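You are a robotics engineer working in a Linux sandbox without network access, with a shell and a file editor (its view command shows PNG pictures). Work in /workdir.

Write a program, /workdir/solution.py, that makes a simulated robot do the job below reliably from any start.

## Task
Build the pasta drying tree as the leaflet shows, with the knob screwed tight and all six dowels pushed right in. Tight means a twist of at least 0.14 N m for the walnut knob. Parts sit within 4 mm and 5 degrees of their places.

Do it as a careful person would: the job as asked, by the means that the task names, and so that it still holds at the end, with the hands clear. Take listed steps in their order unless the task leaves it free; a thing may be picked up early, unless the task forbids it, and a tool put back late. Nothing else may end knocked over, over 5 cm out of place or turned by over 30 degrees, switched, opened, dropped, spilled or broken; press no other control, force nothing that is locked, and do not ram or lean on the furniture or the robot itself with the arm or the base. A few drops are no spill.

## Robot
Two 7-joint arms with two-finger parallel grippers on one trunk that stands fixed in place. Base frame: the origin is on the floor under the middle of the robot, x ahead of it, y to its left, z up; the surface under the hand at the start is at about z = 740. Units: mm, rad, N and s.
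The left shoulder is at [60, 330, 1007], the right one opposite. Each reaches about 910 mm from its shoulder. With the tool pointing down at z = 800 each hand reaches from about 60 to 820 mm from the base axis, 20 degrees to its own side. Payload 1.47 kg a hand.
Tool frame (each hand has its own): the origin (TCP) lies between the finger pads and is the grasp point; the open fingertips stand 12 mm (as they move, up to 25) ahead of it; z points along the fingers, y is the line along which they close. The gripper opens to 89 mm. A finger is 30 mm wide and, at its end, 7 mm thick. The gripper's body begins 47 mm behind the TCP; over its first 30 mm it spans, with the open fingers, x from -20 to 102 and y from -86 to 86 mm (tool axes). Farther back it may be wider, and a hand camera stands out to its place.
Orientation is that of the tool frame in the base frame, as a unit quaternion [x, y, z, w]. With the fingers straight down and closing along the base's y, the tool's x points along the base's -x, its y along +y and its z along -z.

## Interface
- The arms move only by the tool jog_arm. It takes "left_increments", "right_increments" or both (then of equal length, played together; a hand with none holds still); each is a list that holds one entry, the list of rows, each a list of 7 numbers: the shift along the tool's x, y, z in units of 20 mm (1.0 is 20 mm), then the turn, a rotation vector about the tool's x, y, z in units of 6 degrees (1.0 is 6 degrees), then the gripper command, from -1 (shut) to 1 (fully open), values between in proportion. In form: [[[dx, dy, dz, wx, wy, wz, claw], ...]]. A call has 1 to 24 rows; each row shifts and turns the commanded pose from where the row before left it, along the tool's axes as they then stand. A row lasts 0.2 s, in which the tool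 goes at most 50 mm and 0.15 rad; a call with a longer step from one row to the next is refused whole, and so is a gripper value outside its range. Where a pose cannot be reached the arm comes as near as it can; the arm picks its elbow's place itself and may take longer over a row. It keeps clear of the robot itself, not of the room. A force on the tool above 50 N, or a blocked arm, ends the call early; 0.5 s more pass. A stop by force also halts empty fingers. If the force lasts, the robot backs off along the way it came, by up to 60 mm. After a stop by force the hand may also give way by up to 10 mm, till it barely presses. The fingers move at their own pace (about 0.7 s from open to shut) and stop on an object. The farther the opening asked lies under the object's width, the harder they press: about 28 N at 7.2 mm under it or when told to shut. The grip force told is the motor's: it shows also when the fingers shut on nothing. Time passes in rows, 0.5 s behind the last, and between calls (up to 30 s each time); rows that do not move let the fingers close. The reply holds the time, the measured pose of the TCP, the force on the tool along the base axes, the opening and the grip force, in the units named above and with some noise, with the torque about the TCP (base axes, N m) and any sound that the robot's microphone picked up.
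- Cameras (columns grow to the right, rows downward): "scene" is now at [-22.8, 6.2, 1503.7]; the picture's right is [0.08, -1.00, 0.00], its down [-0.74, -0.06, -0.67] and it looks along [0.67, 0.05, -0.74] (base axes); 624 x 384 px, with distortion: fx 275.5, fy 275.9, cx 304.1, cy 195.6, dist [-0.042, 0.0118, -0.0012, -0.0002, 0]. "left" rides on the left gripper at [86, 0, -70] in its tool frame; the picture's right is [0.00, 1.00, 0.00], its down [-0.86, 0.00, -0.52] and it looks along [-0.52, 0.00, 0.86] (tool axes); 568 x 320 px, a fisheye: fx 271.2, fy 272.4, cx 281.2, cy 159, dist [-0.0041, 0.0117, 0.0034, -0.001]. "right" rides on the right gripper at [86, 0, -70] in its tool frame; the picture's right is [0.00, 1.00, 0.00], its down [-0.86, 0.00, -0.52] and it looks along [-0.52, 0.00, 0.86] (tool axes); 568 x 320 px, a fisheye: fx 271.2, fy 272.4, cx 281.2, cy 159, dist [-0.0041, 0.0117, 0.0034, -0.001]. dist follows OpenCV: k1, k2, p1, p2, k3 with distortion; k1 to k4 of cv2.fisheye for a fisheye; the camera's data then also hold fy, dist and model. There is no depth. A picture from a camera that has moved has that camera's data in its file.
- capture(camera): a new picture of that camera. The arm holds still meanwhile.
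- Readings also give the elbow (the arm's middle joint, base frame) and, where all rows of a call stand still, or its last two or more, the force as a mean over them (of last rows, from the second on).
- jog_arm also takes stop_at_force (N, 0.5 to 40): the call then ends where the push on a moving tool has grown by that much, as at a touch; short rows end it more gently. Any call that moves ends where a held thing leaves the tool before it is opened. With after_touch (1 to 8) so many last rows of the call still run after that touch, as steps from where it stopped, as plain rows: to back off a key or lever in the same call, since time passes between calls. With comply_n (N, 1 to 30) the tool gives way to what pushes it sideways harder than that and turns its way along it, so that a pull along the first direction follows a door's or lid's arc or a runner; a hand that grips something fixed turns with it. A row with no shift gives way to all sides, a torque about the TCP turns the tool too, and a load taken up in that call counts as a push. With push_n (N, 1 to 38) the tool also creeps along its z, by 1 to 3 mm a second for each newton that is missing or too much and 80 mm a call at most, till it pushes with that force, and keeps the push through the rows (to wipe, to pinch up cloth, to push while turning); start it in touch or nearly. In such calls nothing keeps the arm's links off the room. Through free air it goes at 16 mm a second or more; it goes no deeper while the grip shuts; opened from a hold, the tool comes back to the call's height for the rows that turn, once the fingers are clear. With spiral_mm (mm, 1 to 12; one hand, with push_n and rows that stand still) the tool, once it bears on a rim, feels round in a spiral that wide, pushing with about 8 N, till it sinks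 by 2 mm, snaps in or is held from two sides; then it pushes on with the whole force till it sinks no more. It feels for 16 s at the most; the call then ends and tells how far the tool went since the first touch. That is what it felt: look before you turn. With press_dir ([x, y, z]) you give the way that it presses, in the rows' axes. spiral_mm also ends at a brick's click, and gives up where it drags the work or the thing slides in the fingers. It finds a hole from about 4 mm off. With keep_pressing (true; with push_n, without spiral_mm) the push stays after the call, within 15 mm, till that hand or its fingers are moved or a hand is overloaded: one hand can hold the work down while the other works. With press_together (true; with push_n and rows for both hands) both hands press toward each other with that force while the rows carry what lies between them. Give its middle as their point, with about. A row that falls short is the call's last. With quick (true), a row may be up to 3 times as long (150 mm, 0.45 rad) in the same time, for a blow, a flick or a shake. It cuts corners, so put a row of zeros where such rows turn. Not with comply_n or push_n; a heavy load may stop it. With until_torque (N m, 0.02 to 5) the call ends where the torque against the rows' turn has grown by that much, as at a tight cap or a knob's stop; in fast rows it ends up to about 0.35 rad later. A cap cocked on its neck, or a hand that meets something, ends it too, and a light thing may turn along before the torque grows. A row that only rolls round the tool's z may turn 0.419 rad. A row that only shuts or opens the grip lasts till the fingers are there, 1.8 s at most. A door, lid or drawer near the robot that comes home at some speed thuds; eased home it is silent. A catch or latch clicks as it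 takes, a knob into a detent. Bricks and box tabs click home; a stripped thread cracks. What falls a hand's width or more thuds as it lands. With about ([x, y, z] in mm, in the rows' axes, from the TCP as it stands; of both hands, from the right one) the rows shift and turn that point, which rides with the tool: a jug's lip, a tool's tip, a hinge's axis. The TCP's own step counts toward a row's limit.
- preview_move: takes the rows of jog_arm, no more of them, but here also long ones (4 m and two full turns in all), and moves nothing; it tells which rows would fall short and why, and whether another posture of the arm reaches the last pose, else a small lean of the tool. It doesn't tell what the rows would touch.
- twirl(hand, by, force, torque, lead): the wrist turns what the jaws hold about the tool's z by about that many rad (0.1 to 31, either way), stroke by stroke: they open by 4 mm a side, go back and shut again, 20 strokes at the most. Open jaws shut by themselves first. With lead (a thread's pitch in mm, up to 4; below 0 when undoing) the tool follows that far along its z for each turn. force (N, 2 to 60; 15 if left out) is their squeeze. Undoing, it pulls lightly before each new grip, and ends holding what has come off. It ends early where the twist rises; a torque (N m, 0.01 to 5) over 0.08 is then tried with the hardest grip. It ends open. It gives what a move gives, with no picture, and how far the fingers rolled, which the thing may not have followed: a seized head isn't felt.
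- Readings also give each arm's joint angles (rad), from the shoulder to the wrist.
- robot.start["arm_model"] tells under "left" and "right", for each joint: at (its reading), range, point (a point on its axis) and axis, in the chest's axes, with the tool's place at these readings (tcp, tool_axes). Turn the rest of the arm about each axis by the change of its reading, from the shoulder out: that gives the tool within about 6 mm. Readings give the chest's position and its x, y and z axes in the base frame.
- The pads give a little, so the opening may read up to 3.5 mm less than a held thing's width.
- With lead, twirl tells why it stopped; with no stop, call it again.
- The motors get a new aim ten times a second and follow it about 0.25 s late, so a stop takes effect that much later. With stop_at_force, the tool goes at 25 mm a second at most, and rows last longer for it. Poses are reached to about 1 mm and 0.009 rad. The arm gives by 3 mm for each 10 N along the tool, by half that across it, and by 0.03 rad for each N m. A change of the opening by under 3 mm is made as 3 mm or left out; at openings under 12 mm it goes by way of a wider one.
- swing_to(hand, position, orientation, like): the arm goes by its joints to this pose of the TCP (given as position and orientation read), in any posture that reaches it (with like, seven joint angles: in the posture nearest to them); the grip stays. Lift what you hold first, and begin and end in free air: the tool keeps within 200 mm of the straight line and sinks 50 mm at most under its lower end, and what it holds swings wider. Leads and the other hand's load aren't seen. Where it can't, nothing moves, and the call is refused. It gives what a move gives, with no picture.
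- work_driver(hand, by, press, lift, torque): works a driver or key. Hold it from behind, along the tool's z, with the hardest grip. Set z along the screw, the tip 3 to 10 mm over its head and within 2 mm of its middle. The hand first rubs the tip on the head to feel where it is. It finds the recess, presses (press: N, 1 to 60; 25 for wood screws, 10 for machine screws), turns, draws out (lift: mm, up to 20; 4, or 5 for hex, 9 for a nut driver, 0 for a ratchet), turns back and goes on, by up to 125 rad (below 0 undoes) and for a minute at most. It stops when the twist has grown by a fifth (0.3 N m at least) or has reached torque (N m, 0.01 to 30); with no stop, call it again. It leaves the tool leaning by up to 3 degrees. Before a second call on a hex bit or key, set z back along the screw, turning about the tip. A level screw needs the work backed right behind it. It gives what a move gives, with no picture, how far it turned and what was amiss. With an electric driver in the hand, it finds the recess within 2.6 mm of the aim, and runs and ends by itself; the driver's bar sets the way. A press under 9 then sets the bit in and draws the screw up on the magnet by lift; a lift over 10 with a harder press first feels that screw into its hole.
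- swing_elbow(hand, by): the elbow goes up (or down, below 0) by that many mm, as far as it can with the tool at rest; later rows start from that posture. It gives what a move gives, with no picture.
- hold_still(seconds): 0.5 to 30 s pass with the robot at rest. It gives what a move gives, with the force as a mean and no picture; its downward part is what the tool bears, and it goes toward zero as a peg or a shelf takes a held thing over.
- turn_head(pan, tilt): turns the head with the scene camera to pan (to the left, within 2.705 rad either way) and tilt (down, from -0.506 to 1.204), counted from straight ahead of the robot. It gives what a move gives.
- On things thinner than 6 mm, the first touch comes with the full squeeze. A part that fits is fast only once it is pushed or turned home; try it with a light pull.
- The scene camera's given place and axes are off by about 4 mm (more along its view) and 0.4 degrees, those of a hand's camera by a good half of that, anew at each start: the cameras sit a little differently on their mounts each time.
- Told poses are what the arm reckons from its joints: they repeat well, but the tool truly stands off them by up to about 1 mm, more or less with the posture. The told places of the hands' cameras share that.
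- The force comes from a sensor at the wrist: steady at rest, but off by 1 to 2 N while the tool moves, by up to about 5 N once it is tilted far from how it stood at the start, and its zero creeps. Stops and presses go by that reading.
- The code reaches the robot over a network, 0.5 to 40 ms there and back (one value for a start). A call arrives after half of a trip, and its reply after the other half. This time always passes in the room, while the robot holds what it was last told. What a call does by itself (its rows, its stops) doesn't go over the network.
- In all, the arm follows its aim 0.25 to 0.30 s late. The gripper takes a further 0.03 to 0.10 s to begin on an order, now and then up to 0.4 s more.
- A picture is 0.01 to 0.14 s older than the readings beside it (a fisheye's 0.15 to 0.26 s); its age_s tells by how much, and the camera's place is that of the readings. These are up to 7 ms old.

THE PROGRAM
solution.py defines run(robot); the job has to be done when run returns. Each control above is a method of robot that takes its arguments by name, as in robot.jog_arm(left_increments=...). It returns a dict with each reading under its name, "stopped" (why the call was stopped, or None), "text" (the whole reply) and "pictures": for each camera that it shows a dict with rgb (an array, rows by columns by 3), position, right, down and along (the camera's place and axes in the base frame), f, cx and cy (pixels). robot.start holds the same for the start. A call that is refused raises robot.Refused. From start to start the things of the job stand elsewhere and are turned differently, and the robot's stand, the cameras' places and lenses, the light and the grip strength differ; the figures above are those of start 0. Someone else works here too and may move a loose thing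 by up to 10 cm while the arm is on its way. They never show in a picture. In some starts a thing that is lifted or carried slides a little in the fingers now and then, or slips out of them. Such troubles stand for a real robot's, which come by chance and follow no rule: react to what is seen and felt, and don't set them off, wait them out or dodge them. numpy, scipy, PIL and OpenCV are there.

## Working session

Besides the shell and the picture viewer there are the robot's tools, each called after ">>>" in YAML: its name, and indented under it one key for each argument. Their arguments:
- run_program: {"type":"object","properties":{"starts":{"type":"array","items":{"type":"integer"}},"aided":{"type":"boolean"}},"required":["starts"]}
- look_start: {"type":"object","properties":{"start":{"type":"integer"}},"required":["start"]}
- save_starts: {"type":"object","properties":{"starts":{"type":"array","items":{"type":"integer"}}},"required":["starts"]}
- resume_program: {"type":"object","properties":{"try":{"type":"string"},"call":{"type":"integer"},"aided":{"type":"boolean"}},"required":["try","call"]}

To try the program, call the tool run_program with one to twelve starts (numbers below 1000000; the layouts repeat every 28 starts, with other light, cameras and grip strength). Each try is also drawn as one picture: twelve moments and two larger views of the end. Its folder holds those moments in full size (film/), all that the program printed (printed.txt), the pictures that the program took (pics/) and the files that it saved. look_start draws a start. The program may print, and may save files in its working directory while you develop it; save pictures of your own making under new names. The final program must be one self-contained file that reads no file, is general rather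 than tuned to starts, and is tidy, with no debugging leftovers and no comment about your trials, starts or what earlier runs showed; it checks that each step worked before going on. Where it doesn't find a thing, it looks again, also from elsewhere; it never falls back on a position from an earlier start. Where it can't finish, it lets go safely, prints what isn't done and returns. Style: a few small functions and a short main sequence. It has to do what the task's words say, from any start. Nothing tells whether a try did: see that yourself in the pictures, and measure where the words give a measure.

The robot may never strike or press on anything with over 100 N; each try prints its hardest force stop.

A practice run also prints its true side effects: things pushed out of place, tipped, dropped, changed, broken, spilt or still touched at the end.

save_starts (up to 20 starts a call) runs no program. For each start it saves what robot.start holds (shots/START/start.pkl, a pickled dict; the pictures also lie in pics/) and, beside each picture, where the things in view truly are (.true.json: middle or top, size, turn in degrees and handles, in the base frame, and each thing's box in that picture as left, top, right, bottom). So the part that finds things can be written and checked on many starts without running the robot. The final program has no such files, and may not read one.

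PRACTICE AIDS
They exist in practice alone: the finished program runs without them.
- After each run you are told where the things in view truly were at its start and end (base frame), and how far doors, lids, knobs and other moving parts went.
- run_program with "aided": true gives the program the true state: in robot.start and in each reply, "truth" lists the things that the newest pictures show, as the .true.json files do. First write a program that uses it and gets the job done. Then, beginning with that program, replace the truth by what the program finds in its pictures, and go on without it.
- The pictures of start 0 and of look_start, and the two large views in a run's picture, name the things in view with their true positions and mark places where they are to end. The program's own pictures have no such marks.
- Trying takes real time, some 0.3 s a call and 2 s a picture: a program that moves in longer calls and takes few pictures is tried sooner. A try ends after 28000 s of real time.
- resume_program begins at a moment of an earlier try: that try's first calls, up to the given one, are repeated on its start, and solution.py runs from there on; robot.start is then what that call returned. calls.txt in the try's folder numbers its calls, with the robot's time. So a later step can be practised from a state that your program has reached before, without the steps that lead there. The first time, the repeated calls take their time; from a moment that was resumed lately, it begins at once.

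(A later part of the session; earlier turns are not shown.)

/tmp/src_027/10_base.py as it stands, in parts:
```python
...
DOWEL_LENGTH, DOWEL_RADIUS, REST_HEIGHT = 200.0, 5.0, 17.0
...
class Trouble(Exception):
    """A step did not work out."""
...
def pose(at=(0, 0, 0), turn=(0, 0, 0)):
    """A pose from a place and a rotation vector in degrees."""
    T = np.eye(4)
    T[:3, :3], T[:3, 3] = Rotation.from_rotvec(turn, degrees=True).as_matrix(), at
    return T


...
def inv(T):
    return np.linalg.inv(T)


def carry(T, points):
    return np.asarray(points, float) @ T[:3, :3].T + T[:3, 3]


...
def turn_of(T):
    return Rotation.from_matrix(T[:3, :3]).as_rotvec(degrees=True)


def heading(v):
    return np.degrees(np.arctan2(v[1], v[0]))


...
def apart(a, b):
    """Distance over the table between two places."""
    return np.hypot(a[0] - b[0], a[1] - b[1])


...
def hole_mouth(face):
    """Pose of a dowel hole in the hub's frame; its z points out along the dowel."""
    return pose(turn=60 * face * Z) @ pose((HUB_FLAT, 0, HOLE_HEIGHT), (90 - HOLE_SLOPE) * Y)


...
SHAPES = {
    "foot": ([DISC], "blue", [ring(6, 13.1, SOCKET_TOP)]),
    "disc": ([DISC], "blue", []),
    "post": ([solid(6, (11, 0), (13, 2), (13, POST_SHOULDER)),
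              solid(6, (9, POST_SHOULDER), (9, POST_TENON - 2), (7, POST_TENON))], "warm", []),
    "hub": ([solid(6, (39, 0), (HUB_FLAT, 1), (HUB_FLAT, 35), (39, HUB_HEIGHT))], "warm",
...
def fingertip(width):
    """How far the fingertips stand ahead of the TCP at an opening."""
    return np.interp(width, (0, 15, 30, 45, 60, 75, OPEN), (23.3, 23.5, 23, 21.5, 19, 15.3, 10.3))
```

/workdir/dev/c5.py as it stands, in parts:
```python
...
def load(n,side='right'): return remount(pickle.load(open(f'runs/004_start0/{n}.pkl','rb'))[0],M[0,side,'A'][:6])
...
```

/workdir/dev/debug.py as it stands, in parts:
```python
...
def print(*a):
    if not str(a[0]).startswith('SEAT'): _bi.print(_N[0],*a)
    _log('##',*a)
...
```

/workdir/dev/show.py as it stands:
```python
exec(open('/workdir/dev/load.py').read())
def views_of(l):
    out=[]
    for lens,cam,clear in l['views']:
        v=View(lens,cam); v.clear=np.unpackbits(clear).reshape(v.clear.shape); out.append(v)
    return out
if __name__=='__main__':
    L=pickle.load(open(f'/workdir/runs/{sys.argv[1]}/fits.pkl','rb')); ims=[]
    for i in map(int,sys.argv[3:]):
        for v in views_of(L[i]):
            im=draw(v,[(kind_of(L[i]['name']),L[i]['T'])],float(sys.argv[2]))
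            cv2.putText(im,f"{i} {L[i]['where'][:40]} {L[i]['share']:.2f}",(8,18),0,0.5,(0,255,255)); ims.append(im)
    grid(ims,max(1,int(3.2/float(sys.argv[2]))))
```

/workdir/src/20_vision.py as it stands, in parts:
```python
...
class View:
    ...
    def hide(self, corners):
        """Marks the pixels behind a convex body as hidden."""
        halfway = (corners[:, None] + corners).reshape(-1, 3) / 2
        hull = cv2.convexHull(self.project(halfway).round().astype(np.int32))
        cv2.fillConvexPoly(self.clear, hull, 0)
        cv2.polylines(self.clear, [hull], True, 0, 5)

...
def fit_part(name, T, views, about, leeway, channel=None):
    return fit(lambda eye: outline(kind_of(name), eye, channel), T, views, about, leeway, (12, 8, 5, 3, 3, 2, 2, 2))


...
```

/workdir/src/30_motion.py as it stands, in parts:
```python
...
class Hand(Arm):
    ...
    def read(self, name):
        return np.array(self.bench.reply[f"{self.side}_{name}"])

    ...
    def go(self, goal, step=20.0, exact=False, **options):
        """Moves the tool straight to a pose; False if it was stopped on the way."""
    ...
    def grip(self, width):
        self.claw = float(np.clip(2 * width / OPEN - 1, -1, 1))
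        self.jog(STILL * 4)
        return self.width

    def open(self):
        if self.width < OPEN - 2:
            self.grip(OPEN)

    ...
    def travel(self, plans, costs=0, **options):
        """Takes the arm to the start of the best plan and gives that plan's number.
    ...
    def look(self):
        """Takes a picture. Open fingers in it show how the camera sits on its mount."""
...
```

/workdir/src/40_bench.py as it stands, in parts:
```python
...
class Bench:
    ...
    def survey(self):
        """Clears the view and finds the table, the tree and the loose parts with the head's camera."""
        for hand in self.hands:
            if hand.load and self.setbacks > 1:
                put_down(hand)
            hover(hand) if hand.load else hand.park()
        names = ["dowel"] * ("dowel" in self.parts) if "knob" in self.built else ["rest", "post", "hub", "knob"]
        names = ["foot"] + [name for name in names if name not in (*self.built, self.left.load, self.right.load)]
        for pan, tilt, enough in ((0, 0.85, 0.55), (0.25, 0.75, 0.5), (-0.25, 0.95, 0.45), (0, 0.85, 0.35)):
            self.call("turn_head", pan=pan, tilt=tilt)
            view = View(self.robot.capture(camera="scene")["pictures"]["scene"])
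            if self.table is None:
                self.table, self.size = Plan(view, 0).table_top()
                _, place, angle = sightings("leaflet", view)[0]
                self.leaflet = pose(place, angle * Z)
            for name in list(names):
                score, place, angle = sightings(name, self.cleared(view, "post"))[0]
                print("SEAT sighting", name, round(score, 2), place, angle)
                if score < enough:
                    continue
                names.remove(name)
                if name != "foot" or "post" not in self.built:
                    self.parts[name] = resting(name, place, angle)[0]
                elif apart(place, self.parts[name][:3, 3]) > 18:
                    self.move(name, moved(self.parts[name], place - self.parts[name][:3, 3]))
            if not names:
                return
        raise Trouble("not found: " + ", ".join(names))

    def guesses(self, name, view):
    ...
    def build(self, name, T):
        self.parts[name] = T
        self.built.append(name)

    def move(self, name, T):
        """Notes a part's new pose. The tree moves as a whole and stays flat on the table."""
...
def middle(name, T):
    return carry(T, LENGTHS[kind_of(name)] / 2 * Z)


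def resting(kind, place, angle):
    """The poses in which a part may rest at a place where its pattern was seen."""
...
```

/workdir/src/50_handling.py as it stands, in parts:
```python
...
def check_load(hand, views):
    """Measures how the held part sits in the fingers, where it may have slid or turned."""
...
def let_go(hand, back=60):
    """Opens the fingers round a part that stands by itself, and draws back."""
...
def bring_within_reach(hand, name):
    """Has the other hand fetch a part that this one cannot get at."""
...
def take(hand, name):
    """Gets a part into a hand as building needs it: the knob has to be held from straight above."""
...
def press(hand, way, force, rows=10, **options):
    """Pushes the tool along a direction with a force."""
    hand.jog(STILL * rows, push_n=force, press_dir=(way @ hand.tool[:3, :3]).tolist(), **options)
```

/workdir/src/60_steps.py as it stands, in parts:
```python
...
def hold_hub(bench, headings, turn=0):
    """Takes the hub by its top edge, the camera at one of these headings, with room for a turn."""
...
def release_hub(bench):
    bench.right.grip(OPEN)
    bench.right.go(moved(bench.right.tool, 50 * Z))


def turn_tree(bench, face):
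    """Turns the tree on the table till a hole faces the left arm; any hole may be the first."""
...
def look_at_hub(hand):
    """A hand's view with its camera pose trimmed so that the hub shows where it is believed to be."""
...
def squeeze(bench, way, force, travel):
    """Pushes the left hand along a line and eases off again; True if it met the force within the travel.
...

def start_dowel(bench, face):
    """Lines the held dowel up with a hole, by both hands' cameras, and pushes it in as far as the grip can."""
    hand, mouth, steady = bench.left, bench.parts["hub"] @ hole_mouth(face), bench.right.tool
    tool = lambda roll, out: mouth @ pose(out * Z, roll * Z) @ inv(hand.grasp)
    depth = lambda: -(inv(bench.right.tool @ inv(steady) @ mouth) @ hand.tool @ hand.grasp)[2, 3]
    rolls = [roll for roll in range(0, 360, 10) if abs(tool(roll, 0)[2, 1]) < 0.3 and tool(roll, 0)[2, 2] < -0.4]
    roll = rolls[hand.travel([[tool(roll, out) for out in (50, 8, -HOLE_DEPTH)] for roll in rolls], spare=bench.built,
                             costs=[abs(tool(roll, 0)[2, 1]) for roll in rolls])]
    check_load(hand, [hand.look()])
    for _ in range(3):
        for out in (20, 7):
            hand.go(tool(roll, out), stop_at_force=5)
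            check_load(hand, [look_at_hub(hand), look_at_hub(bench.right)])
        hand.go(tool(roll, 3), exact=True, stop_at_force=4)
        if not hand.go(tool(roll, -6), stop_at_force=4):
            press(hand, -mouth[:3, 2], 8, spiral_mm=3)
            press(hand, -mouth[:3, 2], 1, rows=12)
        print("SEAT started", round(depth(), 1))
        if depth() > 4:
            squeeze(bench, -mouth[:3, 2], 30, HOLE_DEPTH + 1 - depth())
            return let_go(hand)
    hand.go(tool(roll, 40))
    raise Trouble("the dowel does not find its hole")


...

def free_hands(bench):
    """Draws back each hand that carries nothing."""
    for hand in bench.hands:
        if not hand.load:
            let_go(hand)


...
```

View /workdir/dev/a.png

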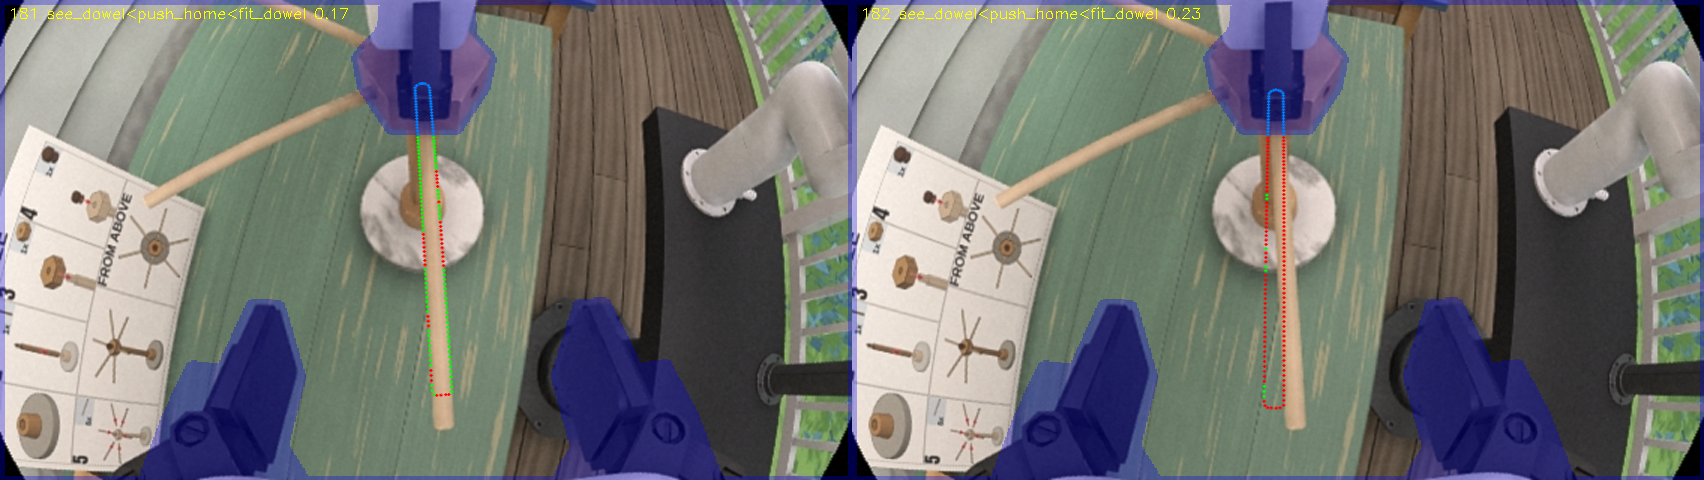

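```bash
cd /workdir; cp -r src /tmp/src_031; python - <<'EOF'
import sys; sys.path.insert(0,'dev'); from ed import sub
s=open('src/60_steps.py').read()
a=s.index('def start_dowel'); b=s.index('def free_hands')
new='''def fetch_dowel(bench, face):
    """Takes a dowel with the left hand, the next from the rest if no other is known, and steadies the hub."""
    if "dowel" not in bench.parts:
        rest = bench.parts["rest"]
        across = rest[:3, 1] * np.sign(rest[0, 1])
        bench.parts["dowel"] = resting("dowel", rest[:3, 3] + (40 * face - 100) * across, heading(rest[:3, 0]))[0]
    bring_within_reach(bench.left, "dowel")
    hold_hub(bench, (60 * face + 30, 60 * face - 30))
    take(bench.left, "dowel")


def start_dowel(bench, face):
    """Lines the held dowel up with a hole, by both hands' cameras, and pushes it in as far as the grip can."""
    hand, mouth, steady = bench.left, bench.parts["hub"] @ hole_mouth(face), bench.right.tool
    tool = lambda roll, out: mouth @ pose(out * Z, roll * Z) @ inv(hand.grasp)
    depth = lambda: -(inv(bench.right.tool @ inv(steady) @ mouth) @ hand.tool @ hand.grasp)[2, 3]
    rolls = [roll for roll in range(0, 360, 10) if abs(tool(roll, 0)[2, 1]) < 0.3 and tool(roll, 0)[2, 2] < -0.4]
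    roll = rolls[hand.travel([[tool(roll, out) for out in (50, 8, -HOLE_DEPTH)] for roll in rolls], spare=bench.built,
                             costs=[abs(tool(roll, 0)[2, 1]) for roll in rolls])]
    check_load(hand, [hand.look()])
    for _ in range(3):
        for out in (20, 7):
            hand.go(tool(roll, out), stop_at_force=5)
            check_load(hand, [look_at_hub(hand), look_at_hub(bench.right)])
        hand.go(tool(roll, 3), exact=True, stop_at_force=4)
        if not hand.go(tool(roll, -6), stop_at_force=4):
            press(hand, -mouth[:3, 2], 8, spiral_mm=3)
            press(hand, -mouth[:3, 2], 1, rows=12)
        print("SEAT started", round(depth(), 1))
        if depth() > 4:
            hand.load = None
            del bench.parts["dowel"]
            bench.build(f"dowel {face}", mouth @ pose(-HOLE_DEPTH * Z))
            squeeze(bench, -mouth[:3, 2], 30, HOLE_DEPTH + 1 - depth())
            let_go(hand)
            return release_hub(bench)
    hand.go(tool(roll, 40))
    raise Trouble("the dowel does not find its hole")


def see_dowel(bench, face):
    """Looks down on a hole with the left camera. Gives the pose of the dowel in it, or None."""
    hand, mouth = bench.left, bench.parts["hub"] @ hole_mouth(face)
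    bench.build(f"dowel {face}", mouth @ pose(-HOLE_DEPTH * Z))
    hand.open()
    hand.travel([[mouth @ pose((-up, 0, out), 180 * Y) @ pose(turn=-35 * Y)] for up in (90, 110) for out in (150, 170)])
    view = look_at_hub(hand)
    view.hide(carry(bench.parts["hub"], SHAPES["hub"][0][0]))
    guesses = [mouth @ pose(turn=(skew, droop, 0)) @ pose(-depth * Z)
               for depth, droop in ((HOLE_DEPTH, 1), (19, 2), (12, 3), (6, 3), (6, 8)) for skew in (0, 3, -3)]
    T, share = max((fit_part("dowel", guess, [view], mouth, (0.3, 0.3, 10, 3, 1, 0.1), "any") for guess in guesses),
                   key=lambda result: result[1])
    print("SEAT seen", -(inv(mouth) @ T)[2, 3].round(1), turn_of(inv(mouth) @ T), round(share, 2))
    if share > 0.45:
        return T
    del bench.parts[bench.built.pop()]
    return None


def push_end(bench, dowel, force):
    """Pushes on a dowel's end with the tips of the shut fingers; True if it bears that force."""
    hand = bench.left
    ends = [dowel @ pose((DOWEL_LENGTH + fingertip(0)) * Z, roll * Z) @ pose(turn=180 * Y) for roll in (0, 30, -30)]
    hand.grip(0)
    end = ends[hand.travel([[G @ pose(-30 * Z), G @ pose(20 * Z)] for G in ends], spare=bench.built, costs=(0, 1, 1))]
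    hand.go(end @ pose(-7 * Z), exact=True, stop_at_force=3)
    firm = squeeze(bench, end[:3, 2], force, 35)
    hand.go(end @ pose(-30 * Z))
    return firm


def push_home(bench, face):
    """Pushes the dowel in a hole till it is seen and felt to be right in; False if the hole is empty."""
    hold_hub(bench, (60 * face + 90, 60 * face - 90))
    for attempt in range(4):
        dowel = see_dowel(bench, face)
        if dowel is None:
            break
        depth = -(inv(bench.parts["hub"] @ hole_mouth(face)) @ dowel)[2, 3]
        if push_end(bench, dowel, 38 + 2 * attempt) and depth > HOLE_DEPTH - 2 - attempt / 2:
            break
    else:
        raise Trouble("the dowel does not go home")
    release_hub(bench)
    return dowel is not None


def fit_dowel(bench, face):
    """Fits a dowel into a hole. After a setback one may be in it already."""
    turn_tree(bench, face)
    if bench.setbacks and not bench.left.load and push_home(bench, face):
        return
    fetch_dowel(bench, face)
    start_dowel(bench, face)
    if not push_home(bench, face):
        raise Trouble("the dowel is not in its hole")


'''
open('src/60_steps.py','w').write(s[:a]+new+s[b:])
sub('40','''        self.parts[name] = T
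        self.built.append(name)
''','''        self.parts[name] = T
        if name not in self.built:
            self.built.append(name)
''')
sub('40','''        names = ["dowel"] * ("dowel" in self.parts) if "knob" in self.built else ["rest", "post", "hub", "knob"]
''','''        names = ["dowel"] if "knob" in self.built else ["rest", "post", "hub", "knob"]
''')
sub('40','''        raise Trouble("not found: " + ", ".join(names))
''','''        if names != ["dowel"]:
            raise Trouble("not found: " + ", ".join(names))
''')
EOF
cat > dev/t24.py <<'EOF'
# offline: see_dowel's fits on logged views, also for the wrong (empty) place
exec(open('/workdir/dev/show.py').read().split("if __name__")[0])
res=[]
for r in sorted(glob.glob('/workdir/runs/031*/fits.pkl')+glob.glob('/workdir/runs/027_start140/fits.pkl')):
    L=pickle.load(open(r,'rb')); done=set()
    for i,l in enumerate(L):
        if l['where'].startswith('see_dowel') and l['call'] not in done:
            done.add(l['call']); vs=views_of(l); mouth=l['about']
            guesses = [mouth @ pose(turn=(skew, droop, 0)) @ pose(-depth * Z)
               for depth, droop in ((HOLE_DEPTH, 1), (19, 2), (12, 3), (6, 3), (6, 8)) for skew in (0, 3, -3)]
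            T, share = max((fit_part("dowel", guess, vs, mouth, (0.3, 0.3, 10, 3, 1, 0.1), "any") for guess in guesses),key=lambda result: result[1])
            old=max((m for m in L[i:i+3]),key=lambda m:m['share'])
            hub=[t for t in l['truth'] if 'hub' in t['name']][0]['centre']
            ds=[np.array(t['centre']) for t in l['truth'] if 'birch' in t['name'] and t['centre'][2]>1000]
            d=min(ds,key=lambda c:np.linalg.norm(c-middle('dowel',T))) if ds else None
            true=26-(apart(d,hub)-113.3) if d is not None and np.linalg.norm(d-middle('dowel',T))<30 else np.nan
            row=(-(inv(mouth)@T)[2,3],share,-(inv(mouth)@old['T'])[2,3],old['share'],true)
            res.append(row)
            if not abs(row[0]-true)<1.5 or share<0.7: print(r.split('/')[-2],l['call'],np.round(row,2),turn_of(inv(mouth)@T))
res=np.array(res); ok=np.isfinite(res[:,4]); print(len(res),np.std((res[:,0]-res[:,4])[ok]),np.mean((res[:,0]-res[:,4])[ok]),np.std((res[:,2]-res[:,4])[ok]))
EOF
python dev/t24.py
```

```text
027_start140 793 [25.04  0.86 25.05  0.86 23.54] [-1.78  1.36  0.02]
031_start174 695 [28.25  0.94 28.32  0.92 26.27] [-0.77  1.86 -0.01]
031_start196 711 [27.44  0.81 27.31  0.78 25.74] [-0.94  1.02  0.02]
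031_start197 460 [ 5.35  0.86  8.72  0.84 25.94] [-0.32  2.33  0.05]
031_start203 1239 [ 8.18  0.96  8.86  0.95 10.05] [-0.85  3.05 -0.02]
031_start203 1424 [7.08 0.82 6.49 0.81 8.69] [-2.04  2.85 -0.05]
031_start212 797 [7.7  0.97 7.1  0.96 9.25] [-1.23  2.52 -0.03]
031_start214 767 [16.17  0.11 26.    0.     nan] [-1.36  3.04  0.04]
87 2.3408835485526427 -0.11966528239937181 2.7364883520147965
```

```bash
cd /workdir; cat dev/e7.py dev/y.sh; python - <<'EOF'
import glob,re
for f in sorted(glob.glob('runs/0[23]*/log.txt')):
    L=open(f).read().split('\n')
    if any('INJECTED' in l for l in L): continue
    last=None
    for i,l in enumerate(L):
        m=re.match(r'(\d+) t(\d+)/\S+ (\S+) (\w) (\S+) .*?\[(.*?)\]',l)
        if m: cur=m
        if m and m[5].startswith('grip<pick_up'): t0=int(m[2])
        if 'has slipped' in l: print(f.split('/')[1],l.split('the ')[1].split()[0],int(cur[2])-t0,'s',cur[5][:50],cur[6])
EOF
```

```text
def _DROP_PLAN(b):
    key=int(b.parts['foot'][0,3]//1000*0+np.argmin([apart(b.parts['foot'][:3,3],p) for p in ((627,-56),(598,57),(688,64),(674,-326),(827,-46),(435,24))]))
    return [[('knob',2),('dowel',2),('dowel',0),('dowel',4)],
            [('knob',3),('knob',0),('dowel',3),('dowel',5)],
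            [('post',3),('knob',6),('dowel',6),('dowel',3)],
            [('hub',3),('knob',2),('knob',2),('dowel',4)],
            [('hub',4),('dowel',7),('dowel',3)],
            [('post',4),('knob',8),('dowel',9),('dowel',4)]][key]
#!/bin/sh
# dev/y.sh file : experiment with the debug wrapper
cd /workdir; (cat src/*.py $1; echo "_RESUME=None"; cat dev/debug.py) > solution.py; python -m py_compile solution.py
025_start17 post 298 s travel<hold_over<push_on  769.6 -170.2  967.7
027_start140 dowel 8 s swing<travel<start_dowel<fit_dowel  554.2  104.4 1153.6
027_start141 hub 2 s go<pick_up<take<push_on  537.1 -115.6  837.9
027_start154 knob 38 s swing<travel<park<set_knob<screw_knob  330.8  619.5 1080.6
027_start154 dowel 2 s go<pick_up<take<fit_dowel 580.  280.8 841.3
027_start154 dowel 4 s swing<travel<start_dowel<fit_dowel 665.2  93.5 993.1
027_start167 hub 2 s go<pick_up<take<push_on  811.9 -195.4  837.8
027_start167 dowel 5 s swing<travel<start_dowel<fit_dowel  492.    20.3 1088.2
030_start171 knob 6 s travel<hover<set_knob<screw_knob  620.2 -470.   805.5
030_start171 knob 97 s swing<travel<hover<survey  633.5 -457.5  850.8
030_start171 dowel 2 s go<pick_up<take<fit_dowel 740.4 183.4 846. 
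030_start171 dowel 7 s swing<travel<start_dowel<fit_dowel 680.2 153.5 896. 
030_start173 knob 38 s swing<travel<park<set_knob<screw_knob  604.9  430.2 1040.7
030_start173 knob 7 s swing<travel<hold_over<set_knob<screw_knob  663.3 -342.2  989.4
030_start180 knob 2 s go<pick_up<take<set_knob<screw_knob  648.3 -523.4  843.2
030_start180 dowel 3 s swing<travel<start_dowel<fit_dowel 568.5 162.8 883.4
030_start192 dowel 20 s go_both<squeeze<start_dowel<fit_dowel  513.4  -28.1 1094.2
030_start192 dowel 16 s swing<travel<start_dowel<fit_dowel  491.4   42.7 1045.7
030_start192 dowel 113 s swing<travel<hover<survey 560.4  70.  798.4
031_start192 dowel 2 s go<pick_up<take<fit_dowel 452.2 364.8 822.9
031_start196 dowel 2 s go<pick_up<take<fit_dowel 756.4 288.  832. 
031_start203 dowel 117 s swing<travel<hover<put_down<survey 553.6  90.1 879.8
031_start214 post 1 s go<pick_up<take<push_on  452.6 -170.3  823.3
031_start214 dowel 6 s swing<travel<start_dowel<fit_dowel  591.1   72.9 1048.6
```

```bash
cd /workdir; cat > dev/e8.py <<'EOF'

def _DROP_PLAN(b):
    g=np.random.default_rng(int(abs(b.parts['foot'][:2,3]).sum()*10+abs(b.parts['hub'][:2,3]).sum()*7))
    plan=[('hub',int(g.integers(3,9))),('knob',int(g.integers(2,5))),('dowel',int(g.integers(3,9))),('dowel',int(g.integers(3,9)))]
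    if g.random()<0.4: plan.insert(0,('post',int(g.integers(3,9))))
    print(plan)
    return plan
_fit_dowel=fit_dowel
def fit_dowel(bench,face):
    if face<1: _fit_dowel(bench,face)
EOF
dev/y.sh dev/e8.py
```

```text
(no output)
```

>>> run_program:
  starts: [224,226,229,231,234,236,238,241,244,245,247,251]
  aided: true

```text
start 224: the program ran to its end; ended at 1110 s after 676 calls; force stops 0; side effects: none; picture: runs/032_start224/film.png
truly, at the start (base frame, mm): marble foot middle [598.0, 57.0, 772.0], turned -100.0 degrees; beech post middle [647.0, -217.0, 753.0], turned 102.0 degrees; six-sided hub middle [780.0, -83.0, 758.0], turned 51.0 degrees; birch dowel middle [562.0, 335.0, 757.0], turned -5.0 degrees; birch dowel middle [602.0, 332.0, 757.0], turned -5.0 degrees; birch dowel middle [642.0, 328.0, 757.0], turned -5.0 degrees; birch dowel middle [683.0, 325.0, 757.0], turned 175.0 degrees; birch dowel middle [721.0, 322.0, 757.0], turned -5.0 degrees; birch dowel middle [761.0, 318.0, 757.0], turned -5.0 degrees; walnut knob middle [735.0, -249.0, 758.0], turned -46.0 degrees; dowel rest middle [662.0, 327.0, 748.0], turned -95.0 degrees
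truly, at the end (base frame, mm): marble foot middle [579.0, -181.0, 772.0], turned -82.0 degrees; beech post middle [579.0, -181.0, 922.0], turned 38.0 degrees; six-sided hub middle [579.0, -182.0, 1052.0], turned 100.0 degrees; birch dowel middle [546.0, -4.0, 757.0], turned -19.0 degrees; birch dowel middle [602.0, 332.0, 757.0], turned -5.0 degrees; birch dowel middle [641.0, 328.0, 757.0], turned -5.0 degrees; birch dowel middle [666.0, 315.0, 757.0], turned 175.0 degrees; birch dowel middle [721.0, 322.0, 757.0], turned -5.0 degrees; birch dowel middle [558.0, -70.0, 1062.0], turned 11.0 degrees; walnut knob middle [579.0, -181.0, 1088.0], turned -28.0 degrees
17 [('hub', 3), ('knob', 4), ('dowel', 7), ('dowel', 3)]
75 INJECTED DROP hub [747. -78. 909.]
75 Setback: the hub has slipped out of the fingers
133 Setback: the knob has slipped out of the fingers
171 INJECTED DROP knob [ 766. -248.  818.]
171 Setback: the knob has slipped out of the fingers
298 INJECTED DROP dowel [ 545.    0. 1090.]
298 Setback: the dowel has slipped out of the fingers
390 INJECTED DROP dowel [658. 291. 862.]
390 Setback: the dowel has slipped out of the fingers
522 Setback: the dowel has slipped out of the fingers
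676 The drying tree is built.

start 226: the program ran to its end; ended at 367 s after 247 calls; force stops 0; side effects: none; picture: runs/032_start226/film.png
truly, at the start (base frame, mm): marble foot middle [627.0, -56.0, 772.0], turned -87.0 degrees; beech post middle [610.0, -445.0, 753.0], turned 108.0 degrees; six-sided hub middle [760.0, -340.0, 758.0], turned 20.0 degrees; birch dowel middle [499.0, 172.0, 757.0], turned 11.0 degrees; birch dowel middle [538.0, 180.0, 757.0], turned 11.0 degrees; birch dowel middle [577.0, 187.0, 757.0], turned 11.0 degrees; birch dowel middle [618.0, 195.0, 757.0], turned -169.0 degrees; birch dowel middle [656.0, 202.0, 757.0], turned 11.0 degrees; birch dowel middle [695.0, 209.0, 757.0], turned 11.0 degrees; walnut knob middle [748.0, -191.0, 758.0], turned 55.0 degrees; dowel rest middle [598.0, 191.0, 748.0], turned -79.0 degrees
truly, at the end (base frame, mm): marble foot middle [627.0, -56.0, 772.0], turned -87.0 degrees; beech post middle [627.0, -56.0, 922.0], turned -27.0 degrees; six-sided hub middle [663.0, -177.0, 780.0], turned 119.0 degrees; birch dowel middle [499.0, 172.0, 757.0], turned 11.0 degrees; birch dowel middle [538.0, 180.0, 757.0], turned 11.0 degrees; birch dowel middle [577.0, 187.0, 757.0], turned 11.0 degrees; birch dowel middle [618.0, 195.0, 757.0], turned -169.0 degrees; birch dowel middle [656.0, 202.0, 757.0], turned 11.0 degrees; birch dowel middle [695.0, 209.0, 757.0], turned 11.0 degrees; walnut knob middle [748.0, -191.0, 758.0], turned 55.0 degrees
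17 [('hub', 6), ('knob', 2), ('dowel', 4), ('dowel', 4)]
82 INJECTED DROP hub [ 633. -185. 1019.]
82 Setback: the hub has slipped out of the fingers
100 Setback: the hub is not where it was
117 Setback: the hub is not where it was
134 Setback: the hub is not where it was
151 Setback: the hub is not where it was
168 Setback: the hub is not where it was
185 Setback: the hub is not where it was
202 Setback: the hub is not where it was
219 Setback: the hub is not where it was
236 Setback: the hub is not where it was
247 Not done: hub, knob, dowels

start 229: the program ran to its end; ended at 346 s after 265 calls; force stops 0; side effects: none; picture: runs/032_start229/film.png
truly, at the start (base frame, mm): marble foot middle [673.0, -29.0, 772.0], turned 128.0 degrees; beech post middle [501.0, -276.0, 753.0], turned 84.0 degrees; six-sided hub middle [668.0, -355.0, 758.0], turned 6.0 degrees; birch dowel middle [541.0, 233.0, 757.0], turned 15.0 degrees; birch dowel middle [580.0, 243.0, 757.0], turned 15.0 degrees; birch dowel middle [618.0, 253.0, 757.0], turned 15.0 degrees; birch dowel middle [658.0, 264.0, 757.0], turned -165.0 degrees; birch dowel middle [696.0, 274.0, 757.0], turned 15.0 degrees; birch dowel middle [734.0, 284.0, 757.0], turned 15.0 degrees; walnut knob middle [770.0, -211.0, 758.0], turned 47.0 degrees; dowel rest middle [638.0, 258.0, 748.0], turned -75.0 degrees
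truly, at the end (base frame, mm): marble foot middle [671.0, -29.0, 772.0], turned 129.0 degrees; beech post middle [671.0, -29.0, 922.0], turned 129.0 degrees; six-sided hub middle [671.0, -29.0, 1052.0], turned 69.0 degrees; birch dowel middle [541.0, 233.0, 757.0], turned 15.0 degrees; birch dowel middle [580.0, 243.0, 757.0], turned 15.0 degrees; birch dowel middle [618.0, 253.0, 757.0], turned 15.0 degrees; birch dowel middle [658.0, 264.0, 757.0], turned -165.0 degrees; birch dowel middle [696.0, 274.0, 757.0], turned 15.0 degrees; birch dowel middle [734.0, 284.0, 757.0], turned 15.0 degrees; walnut knob middle [770.0, -211.0, 758.0], turned 47.0 degrees
17 [('post', 3), ('hub', 8), ('knob', 4), ('dowel', 4), ('dowel', 3)]
42 INJECTED DROP post [ 544. -206.  826.]
42 Setback: the post has slipped out of the fingers
111 INJECTED DROP hub [ 670.  -29. 1112.]
111 Setback: the hub has slipped out of the fingers
129 Setback: the left hand cannot get there
145 Setback: the left hand cannot get there
161 Setback: the left hand cannot get there
177 Setback: the left hand cannot get there
193 Setback: the left hand cannot get there
209 Setback: the left hand cannot get there
225 Setback: the left hand cannot get there
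241 Setback: the left hand cannot get there
257 Setback: the left hand cannot get there
265 Not done: hub, knob, dowels

start 231: the program ran to its end; ended at 1761 s after 1125 calls; force stops 0; side effects: none; picture: runs/032_start231/film.png
truly, at the start (base frame, mm): marble foot middle [688.0, 64.0, 772.0], turned 154.0 degrees; beech post middle [420.0, -115.0, 753.0], turned 89.0 degrees; six-sided hub middle [469.0, 153.0, 758.0], turned -175.0 degrees; birch dowel middle [568.0, 425.0, 757.0], turned -30.0 degrees; birch dowel middle [603.0, 405.0, 757.0], turned -30.0 degrees; birch dowel middle [638.0, 385.0, 757.0], turned -30.0 degrees; birch dowel middle [673.0, 365.0, 757.0], turned 150.0 degrees; birch dowel middle [707.0, 346.0, 757.0], turned -30.0 degrees; birch dowel middle [742.0, 326.0, 757.0], turned -30.0 degrees; walnut knob middle [622.0, -250.0, 758.0], turned 87.0 degrees; dowel rest middle [656.0, 375.0, 748.0], turned -120.0 degrees
truly, at the end (base frame, mm): marble foot middle [537.0, -172.0, 772.0], turned 163.0 degrees; beech post middle [537.0, -172.0, 922.0], turned -18.0 degrees; six-sided hub middle [537.0, -172.0, 1052.0], turned 100.0 degrees; birch dowel middle [632.0, 399.0, 757.0], turned -31.0 degrees; birch dowel middle [631.0, 430.0, 757.0], turned -32.0 degrees; birch dowel middle [664.0, 408.0, 757.0], turned -32.0 degrees; birch dowel middle [669.0, 382.0, 757.0], turned -32.0 degrees; birch dowel middle [498.0, 239.0, 745.0], turned -81.0 degrees; birch dowel middle [511.0, -33.0, 760.0], turned -134.0 degrees; walnut knob middle [537.0, -172.0, 1088.0], turned 96.0 degrees
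16 [('post', 3), ('hub', 4), ('knob', 3), ('dowel', 3), ('dowel', 8)]
35 INJECTED DROP post [486. -61. 834.]
35 Setback: the post has slipped out of the fingers
102 INJECTED DROP hub [576.  80. 925.]
102 Setback: the hub has slipped out of the fingers
165 INJECTED DROP knob [ 603. -365.  824.]
165 Setback: the knob has slipped out of the fingers
273 Setback: the dowel has slipped out of the fingers
338 INJECTED DROP dowel [643. 331. 851.]
338 Setback: the dowel has slipped out of the fingers
407 INJECTED DROP dowel [592. 249. 954.]
407 Setback: the dowel has slipped out of the fingers
533 Setback: the dowel is not in its hole
625 Setback: the dowel does not stay in place
727 Setback: the dowel does not stay in place
823 Setback: the dowel does not stay in place
920 Setback: the dowel does not stay in place
1014 Setback: the dowel does not stay in place
1111 Setback: the dowel does not stay in place
1125 Not done: dowel 1

start 234: the program ran to its end; ended at 2014 s after 1260 calls; force stops 0; side effects: none; picture: runs/032_start234/film.png
truly, at the start (base frame, mm): marble foot middle [435.0, 24.0, 772.0], turned 3.0 degrees; beech post middle [469.0, -276.0, 753.0], turned 101.0 degrees; six-sided hub middle [684.0, -312.0, 758.0], turned -122.0 degrees; birch dowel middle [455.0, 311.0, 757.0], turned -31.0 degrees; birch dowel middle [489.0, 290.0, 757.0], turned -31.0 degrees; birch dowel middle [523.0, 269.0, 757.0], turned -31.0 degrees; birch dowel middle [559.0, 247.0, 757.0], turned 149.0 degrees; birch dowel middle [592.0, 227.0, 757.0], turned -31.0 degrees; birch dowel middle [626.0, 206.0, 757.0], turned -31.0 degrees; walnut knob middle [643.0, -43.0, 758.0], turned -173.0 degrees; dowel rest middle [541.0, 258.0, 748.0],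 turned -121.0 degrees
truly, at the end (base frame, mm): marble foot middle [549.0, -187.0, 772.0], turned 42.0 degrees; beech post middle [548.0, -187.0, 922.0], turned 162.0 degrees; six-sided hub middle [548.0, -188.0, 1052.0], turned 101.0 degrees; birch dowel middle [574.0, -56.0, 745.0], turned -144.0 degrees; birch dowel middle [604.0, -65.0, 745.0], turned -139.0 degrees; birch dowel middle [555.0, -128.0, 769.0], turned -147.0 degrees; birch dowel middle [595.0, -33.0, 745.0], turned 40.0 degrees; birch dowel middle [678.0, 65.0, 745.0], turned 150.0 degrees; birch dowel middle [644.0, -75.0, 745.0], turned -141.0 degrees; walnut knob middle [548.0, -187.0, 1088.0], turned 162.0 degrees
16 [('hub', 7), ('knob', 2), ('dowel', 6), ('dowel', 4)]
74 INJECTED DROP hub [ 467.  -79. 1129.]
74 Setback: the hub has slipped out of the fingers
140 INJECTED DROP knob [643. -42. 844.]
140 Setback: the knob has slipped out of the fingers
282 INJECTED DROP dowel [464. 147. 962.]
282 Setback: the dowel has slipped out of the fingers
341 INJECTED DROP dowel [591.  92. 973.]
341 Setback: the dowel has slipped out of the fingers
447 Setback: the dowel does not find its hole
575 Setback: the dowel is not in its hole
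691 Setback: the dowel is not in its hole
812 Setback: the dowel is not in its hole
934 Setback: the dowel is not in its hole
1014 Setback: the dowel does not stay in place
1099 Setback: the dowel does not stay in place
1247 Setback: the dowel is not in its hole
1260 Not done: dowel 1

start 236: the program ran to its end; ended at 1139 s after 620 calls; force stops 0; side effects: none; picture: runs/032_start236/film.png
truly, at the start (base frame, mm): marble foot middle [581.0, -96.0, 772.0], turned -84.0 degrees; beech post middle [487.0, -430.0, 753.0], turned 77.0 degrees; six-sided hub middle [723.0, -420.0, 758.0], turned 137.0 degrees; birch dowel middle [444.0, 169.0, 757.0], turned -4.0 degrees; birch dowel middle [484.0, 166.0, 757.0], turned -4.0 degrees; birch dowel middle [524.0, 163.0, 757.0], turned -4.0 degrees; birch dowel middle [565.0, 160.0, 757.0], turned 176.0 degrees; birch dowel middle [604.0, 157.0, 757.0], turned -4.0 degrees; birch dowel middle [643.0, 154.0, 757.0], turned -4.0 degrees; walnut knob middle [649.0, -524.0, 758.0], turned -122.0 degrees; dowel rest middle [544.0, 162.0, 748.0], turned -94.0 degrees
truly, at the end (base frame, mm): marble foot middle [581.0, -96.0, 772.0], turned -84.0 degrees; beech post middle [624.0, -380.0, 778.0], turned -103.0 degrees; six-sided hub middle [723.0, -420.0, 758.0], turned 137.0 degrees; birch dowel middle [444.0, 169.0, 757.0], turned -4.0 degrees; birch dowel middle [484.0, 166.0, 757.0], turned -4.0 degrees; birch dowel middle [524.0, 163.0, 757.0], turned -4.0 degrees; birch dowel middle [565.0, 160.0, 757.0], turned 176.0 degrees; birch dowel middle [604.0, 157.0, 757.0], turned -4.0 degrees; birch dowel middle [643.0, 154.0, 757.0], turned -4.0 degrees; walnut knob middle [649.0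, -524.0, 758.0], turned -122.0 degrees
16 [('post', 8), ('hub', 8), ('knob', 3), ('dowel', 8), ('dowel', 3)]
38 INJECTED DROP post [ 560. -368.  886.]
38 Setback: the post has slipped out of the fingers
103 Setback: the post does not stay in place
165 Setback: the post does not stay in place
227 Setback: the post does not stay in place
290 Setback: the post does not stay in place
354 Setback: the post does not stay in place
418 Setback: the post does not stay in place
482 Setback: the post does not stay in place
546 Setback: the post does not stay in place
610 Setback: the post does not stay in place
620 Not done: post, hub, knob, dowels

start 238: the program ran to its end; ended at 921 s after 560 calls; force stops 0; side effects: none; picture: runs/032_start238/film.png
truly, at the start (base frame, mm): marble foot middle [596.0, 9.0, 772.0], turned -104.0 degrees; beech post middle [556.0, -374.0, 753.0], turned 67.0 degrees; six-sided hub middle [737.0, -206.0, 758.0], turned -56.0 degrees; birch dowel middle [581.0, 251.0, 757.0], turned 2.0 degrees; birch dowel middle [621.0, 253.0, 757.0], turned 2.0 degrees; birch dowel middle [661.0, 255.0, 757.0], turned 2.0 degrees; birch dowel middle [702.0, 256.0, 757.0], turned -178.0 degrees; birch dowel middle [741.0, 258.0, 757.0], turned 2.0 degrees; birch dowel middle [781.0, 260.0, 757.0], turned 2.0 degrees; walnut knob middle [770.0, -377.0, 758.0], turned -100.0 degrees
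truly, at the end (base frame, mm): marble foot middle [556.0, -183.0, 772.0], turned -83.0 degrees; beech post middle [556.0, -183.0, 922.0], turned 98.0 degrees; six-sided hub middle [556.0, -183.0, 1052.0], turned -20.0 degrees; birch dowel middle [520.0, -13.0, 757.0], turned -23.0 degrees; birch dowel middle [621.0, 253.0, 757.0], turned 2.0 degrees; birch dowel middle [593.0, 81.0, 745.0], turned 6.0 degrees; birch dowel middle [702.0, 256.0, 757.0], turned -178.0 degrees; birch dowel middle [535.0, -71.0, 1064.0], turned 32.0 degrees; birch dowel middle [781.0, 260.0, 757.0], turned 2.0 degrees; walnut knob middle [556.0, -183.0, 1088.0], turned -85.0 degrees
16 [('hub', 3), ('knob', 4), ('dowel', 7), ('dowel', 4)]
71 INJECTED DROP hub [ 776. -141.  932.]
71 Setback: the hub has slipped out of the fingers
145 INJECTED DROP knob [ 685. -474.  809.]
145 Setback: the knob has slipped out of the fingers
279 INJECTED DROP dowel [ 524.  -13. 1088.]
279 Setback: the dowel has slipped out of the fingers
391 INJECTED DROP dowel [ 593.   97. 1013.]
391 Setback: the dowel has slipped out of the fingers
560 The drying tree is built.

start 241: the program ran to its end; ended at 288 s after 233 calls; force stops 0; side effects: none; picture: runs/032_start241/film.png
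truly, at the start (base frame, mm): marble foot middle [827.0, -46.0, 772.0], turned 100.0 degrees; beech post middle [590.0, -317.0, 753.0], turned 85.0 degrees; six-sided hub middle [650.0, -22.0, 758.0], turned 177.0 degrees; birch dowel middle [592.0, 323.0, 757.0], turned -29.0 degrees; birch dowel middle [627.0, 304.0, 757.0], turned -29.0 degrees; birch dowel middle [662.0, 284.0, 757.0], turned -29.0 degrees; birch dowel middle [698.0, 264.0, 757.0], turned 151.0 degrees; birch dowel middle [732.0, 246.0, 757.0], turned -29.0 degrees; birch dowel middle [767.0, 227.0, 757.0], turned -29.0 degrees; walnut knob middle [700.0, -442.0, 758.0], turned 90.0 degrees; dowel rest middle [680.0, 274.0, 748.0], turned -119.0 degrees
truly, at the end (base frame, mm): marble foot middle [827.0, -46.0, 772.0], turned 100.0 degrees; beech post middle [826.0, -46.0, 922.0], turned 39.0 degrees; six-sided hub middle [826.0, -46.0, 1052.0], turned 159.0 degrees; birch dowel middle [592.0, 323.0, 757.0], turned -29.0 degrees; birch dowel middle [627.0, 304.0, 757.0], turned -29.0 degrees; birch dowel middle [662.0, 284.0, 757.0], turned -29.0 degrees; birch dowel middle [698.0, 264.0, 757.0], turned 151.0 degrees; birch dowel middle [732.0, 246.0, 757.0], turned -29.0 degrees; birch dowel middle [767.0, 227.0, 757.0], turned -29.0 degrees; walnut knob middle [700.0, -442.0, 758.0], turned 90.0 degrees
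17 [('hub', 7), ('knob', 2), ('dowel', 7), ('dowel', 4)]
78 INJECTED DROP hub [ 827.  -44. 1125.]
78 Setback: the hub has slipped out of the fingers
97 Setback: the left hand cannot get there
113 Setback: the left hand cannot get there
129 Setback: the left hand cannot get there
145 Setback: the left hand cannot get there
161 Setback: the left hand cannot get there
177 Setback: the left hand cannot get there
193 Setback: the left hand cannot get there
209 Setback: the left hand cannot get there
225 Setback: the left hand cannot get there
233 Not done: hub, knob, dowels

start 244: the program ran to its end; ended at 911 s after 511 calls; force stops 0; side effects: tree arm1 on the floor; picture: runs/032_start244/film.png
truly, at the start (base frame, mm): marble foot middle [674.0, -326.0, 772.0], turned 149.0 degrees; beech post middle [487.0, -472.0, 753.0], turned 81.0 degrees; six-sided hub middle [565.0, -44.0, 758.0], turned -176.0 degrees; birch dowel middle [543.0, 133.0, 757.0], turned 1.0 degrees; birch dowel middle [583.0, 134.0, 757.0], turned 1.0 degrees; birch dowel middle [623.0, 134.0, 757.0], turned 1.0 degrees; birch dowel middle [664.0, 135.0, 757.0], turned -179.0 degrees; birch dowel middle [703.0, 136.0, 757.0], turned 1.0 degrees; birch dowel middle [743.0, 137.0, 757.0], turned 1.0 degrees; walnut knob middle [573.0, -503.0, 758.0], turned 112.0 degrees; dowel rest middle [643.0, 135.0, 748.0], turned -89.0 degrees
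truly, at the end (base frame, mm): marble foot middle [550.0, -194.0, 772.0], turned 108.0 degrees; beech post middle [550.0, -194.0, 922.0], turned -133.0 degrees; six-sided hub middle [550.0, -194.0, 1052.0], turned -71.0 degrees; birch dowel middle [286.0, 74.0, 5.0], turned -174.0 degrees; birch dowel middle [575.0, 95.0, 761.0], turned -7.0 degrees; birch dowel middle [623.0, 133.0, 757.0], turned 1.0 degrees; birch dowel middle [511.0, -88.0, 1063.0], turned -178.0 degrees; birch dowel middle [703.0, 135.0, 757.0], turned 1.0 degrees; birch dowel middle [743.0, 137.0, 757.0], turned 1.0 degrees; walnut knob middle [550.0, -194.0, 1088.0], turned 41.0 degrees
16 [('post', 4), ('hub', 6), ('knob', 4), ('dowel', 4), ('dowel', 3)]
34 INJECTED DROP post [ 535. -337. 1016.]
34 Setback: the post has slipped out of the fingers
117 INJECTED DROP hub [ 593. -400. 1066.]
117 Setback: the hub has slipped out of the fingers
196 INJECTED DROP knob [ 731. -566.  822.]
196 Setback: the knob has slipped out of the fingers
313 INJECTED DROP dowel [530.  84. 954.]
313 Setback: the dowel has slipped out of the fingers
371 INJECTED DROP dowel [572. 120. 900.]
371 Setback: the dowel has slipped out of the fingers
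511 The drying tree is built.

start 245: the program ran to its end; ended at 2188 s after 1449 calls; force stops 0; side effects: tree arm4 on the floor; tree arm4 is still touched; picture: runs/032_start245/film.png
truly, at the start (base frame, mm): marble foot middle [721.0, 88.0, 772.0], turned 94.0 degrees; beech post middle [544.0, -147.0, 753.0], turned 94.0 degrees; six-sided hub middle [529.0, 88.0, 758.0], turned 53.0 degrees; birch dowel middle [534.0, 339.0, 757.0], turned -11.0 degrees; birch dowel middle [574.0, 331.0, 757.0], turned -11.0 degrees; birch dowel middle [613.0, 323.0, 757.0], turned -11.0 degrees; birch dowel middle [654.0, 316.0, 757.0], turned 169.0 degrees; birch dowel middle [692.0, 308.0, 757.0], turned -11.0 degrees; birch dowel middle [731.0, 301.0, 757.0], turned -11.0 degrees; walnut knob middle [773.0, -74.0, 758.0], turned 150.0 degrees; dowel rest middle [633.0, 319.0, 748.0], turned -101.0 degrees
truly, at the end (base frame, mm): marble foot middle [542.0, -172.0, 772.0], turned 103.0 degrees; beech post middle [542.0, -172.0, 922.0], turned 43.0 degrees; six-sided hub middle [542.0, -172.0, 1052.0], turned -138.0 degrees; birch dowel middle [564.0, 234.0, 754.0], turned 165.0 degrees; birch dowel middle [573.0, 332.0, 757.0], turned 168.0 degrees; birch dowel middle [588.0, 70.0, 745.0], turned -90.0 degrees; birch dowel middle [229.0, -55.0, 54.0], turned -35.0 degrees; birch dowel middle [490.0, -67.0, 777.0], turned 77.0 degrees; birch dowel middle [511.0, -46.0, 761.0], turned -6.0 degrees; walnut knob middle [542.0, -172.0, 1088.0], turned 44.0 degrees
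16 [('hub', 7), ('knob', 4), ('dowel', 5), ('dowel', 6)]
72 INJECTED DROP hub [ 648.    8. 1068.]
72 Setback: the hub has slipped out of the fingers
136 INJECTED DROP knob [ 705. -307.  810.]
136 Setback: the knob has slipped out of the fingers
256 INJECTED DROP dowel [528. 208. 984.]
256 Setback: the dowel has slipped out of the fingers
321 INJECTED DROP dowel [682. 209. 910.]
321 Setback: the dowel has slipped out of the fingers
448 Setback: the dowel is not in its hole
567 Setback: the dowel is not in its hole
668 Setback: the dowel does not find its hole
801 Setback: the dowel does not find its hole
901 Setback: the dowel does not find its hole
1036 Setback: the dowel does not go home
1166 Setback: the dowel does not go home
1435 Setback: the dowel does not go home
1449 Not done: dowel 1

start 247: the program ran to its end; ended at 341 s after 276 calls; force stops 0; side effects: none; picture: runs/032_start247/film.png
truly, at the start (base frame, mm): marble foot middle [638.0, -68.0, 772.0], turned 80.0 degrees; beech post middle [615.0, -399.0, 753.0], turned 96.0 degrees; six-sided hub middle [799.0, -289.0, 758.0], turned 104.0 degrees; birch dowel middle [561.0, 250.0, 757.0], turned -8.0 degrees; birch dowel middle [601.0, 244.0, 757.0], turned -8.0 degrees; birch dowel middle [641.0, 239.0, 757.0], turned -8.0 degrees; birch dowel middle [681.0, 233.0, 757.0], turned 172.0 degrees; birch dowel middle [720.0, 227.0, 757.0], turned -8.0 degrees; birch dowel middle [759.0, 222.0, 757.0], turned -8.0 degrees; walnut knob middle [808.0, -101.0, 758.0], turned 39.0 degrees; dowel rest middle [661.0, 236.0, 748.0], turned -98.0 degrees
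truly, at the end (base frame, mm): 
17 [('hub', 4), ('knob', 3), ('dowel', 5), ('dowel', 4)]
75 Setback: the hub has slipped out of the fingers
94 Setback: not found: knob
110 Setback: not found: knob
133 Setback: the right hand cannot get there
158 Setback: the right hand cannot get there
183 Setback: the right hand cannot get there
202 Setback: not found: knob
224 Setback: the right hand cannot get there
243 Setback: not found: knob
265 Setback: the right hand cannot get there
276 Not done: hub, knob, dowels

start 251: the program ran to its end; ended at 487 s after 343 calls; force stops 0; side effects: none; picture: runs/032_start251/film.png
truly, at the start (base frame, mm): marble foot middle [658.0, 36.0, 772.0], turned -50.0 degrees; beech post middle [599.0, -266.0, 753.0], turned 86.0 degrees; six-sided hub middle [812.0, -196.0, 758.0], turned 115.0 degrees; birch dowel middle [594.0, 306.0, 757.0], turned 17.0 degrees; birch dowel middle [632.0, 318.0, 757.0], turned 17.0 degrees; birch dowel middle [670.0, 330.0, 757.0], turned 17.0 degrees; birch dowel middle [710.0, 342.0, 757.0], turned -163.0 degrees; birch dowel middle [747.0, 354.0, 757.0], turned 17.0 degrees; birch dowel middle [785.0, 366.0, 757.0], turned 17.0 degrees; walnut knob middle [694.0, -339.0, 758.0], turned 163.0 degrees
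truly, at the end (base frame, mm): marble foot middle [658.0, 36.0, 772.0], turned -50.0 degrees; beech post middle [657.0, 36.0, 922.0], turned 130.0 degrees; six-sided hub middle [615.0, 130.0, 774.0], turned 136.0 degrees; birch dowel middle [594.0, 306.0, 757.0], turned 17.0 degrees; birch dowel middle [632.0, 318.0, 757.0], turned 17.0 degrees; birch dowel middle [670.0, 330.0, 757.0], turned 17.0 degrees; birch dowel middle [710.0, 342.0, 757.0], turned -163.0 degrees; birch dowel middle [747.0, 354.0, 757.0], turned 17.0 degrees; birch dowel middle [785.0, 366.0, 757.0], turned 17.0 degrees; walnut knob middle [694.0, -339.0, 758.0], turned 163.0 degrees
15 [('hub', 6), ('knob', 3), ('dowel', 3), ('dowel', 4)]
31 Setback: the post has slipped out of the fingers
98 INJECTED DROP hub [ 636.   77. 1228.]
98 Setback: the hub has slipped out of the fingers
123 Setback: the hub is not where it was
149 Setback: the hub is not where it was
175 Setback: the hub is not where it was
201 Setback: the hub is not where it was
227 Setback: the hub is not where it was
253 Setback: the hub is not where it was
279 Setback: the hub is not where it was
305 Setback: the hub is not where it was
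331 Setback: the hub is not where it was
343 Not done: hub, knob, dowels
```

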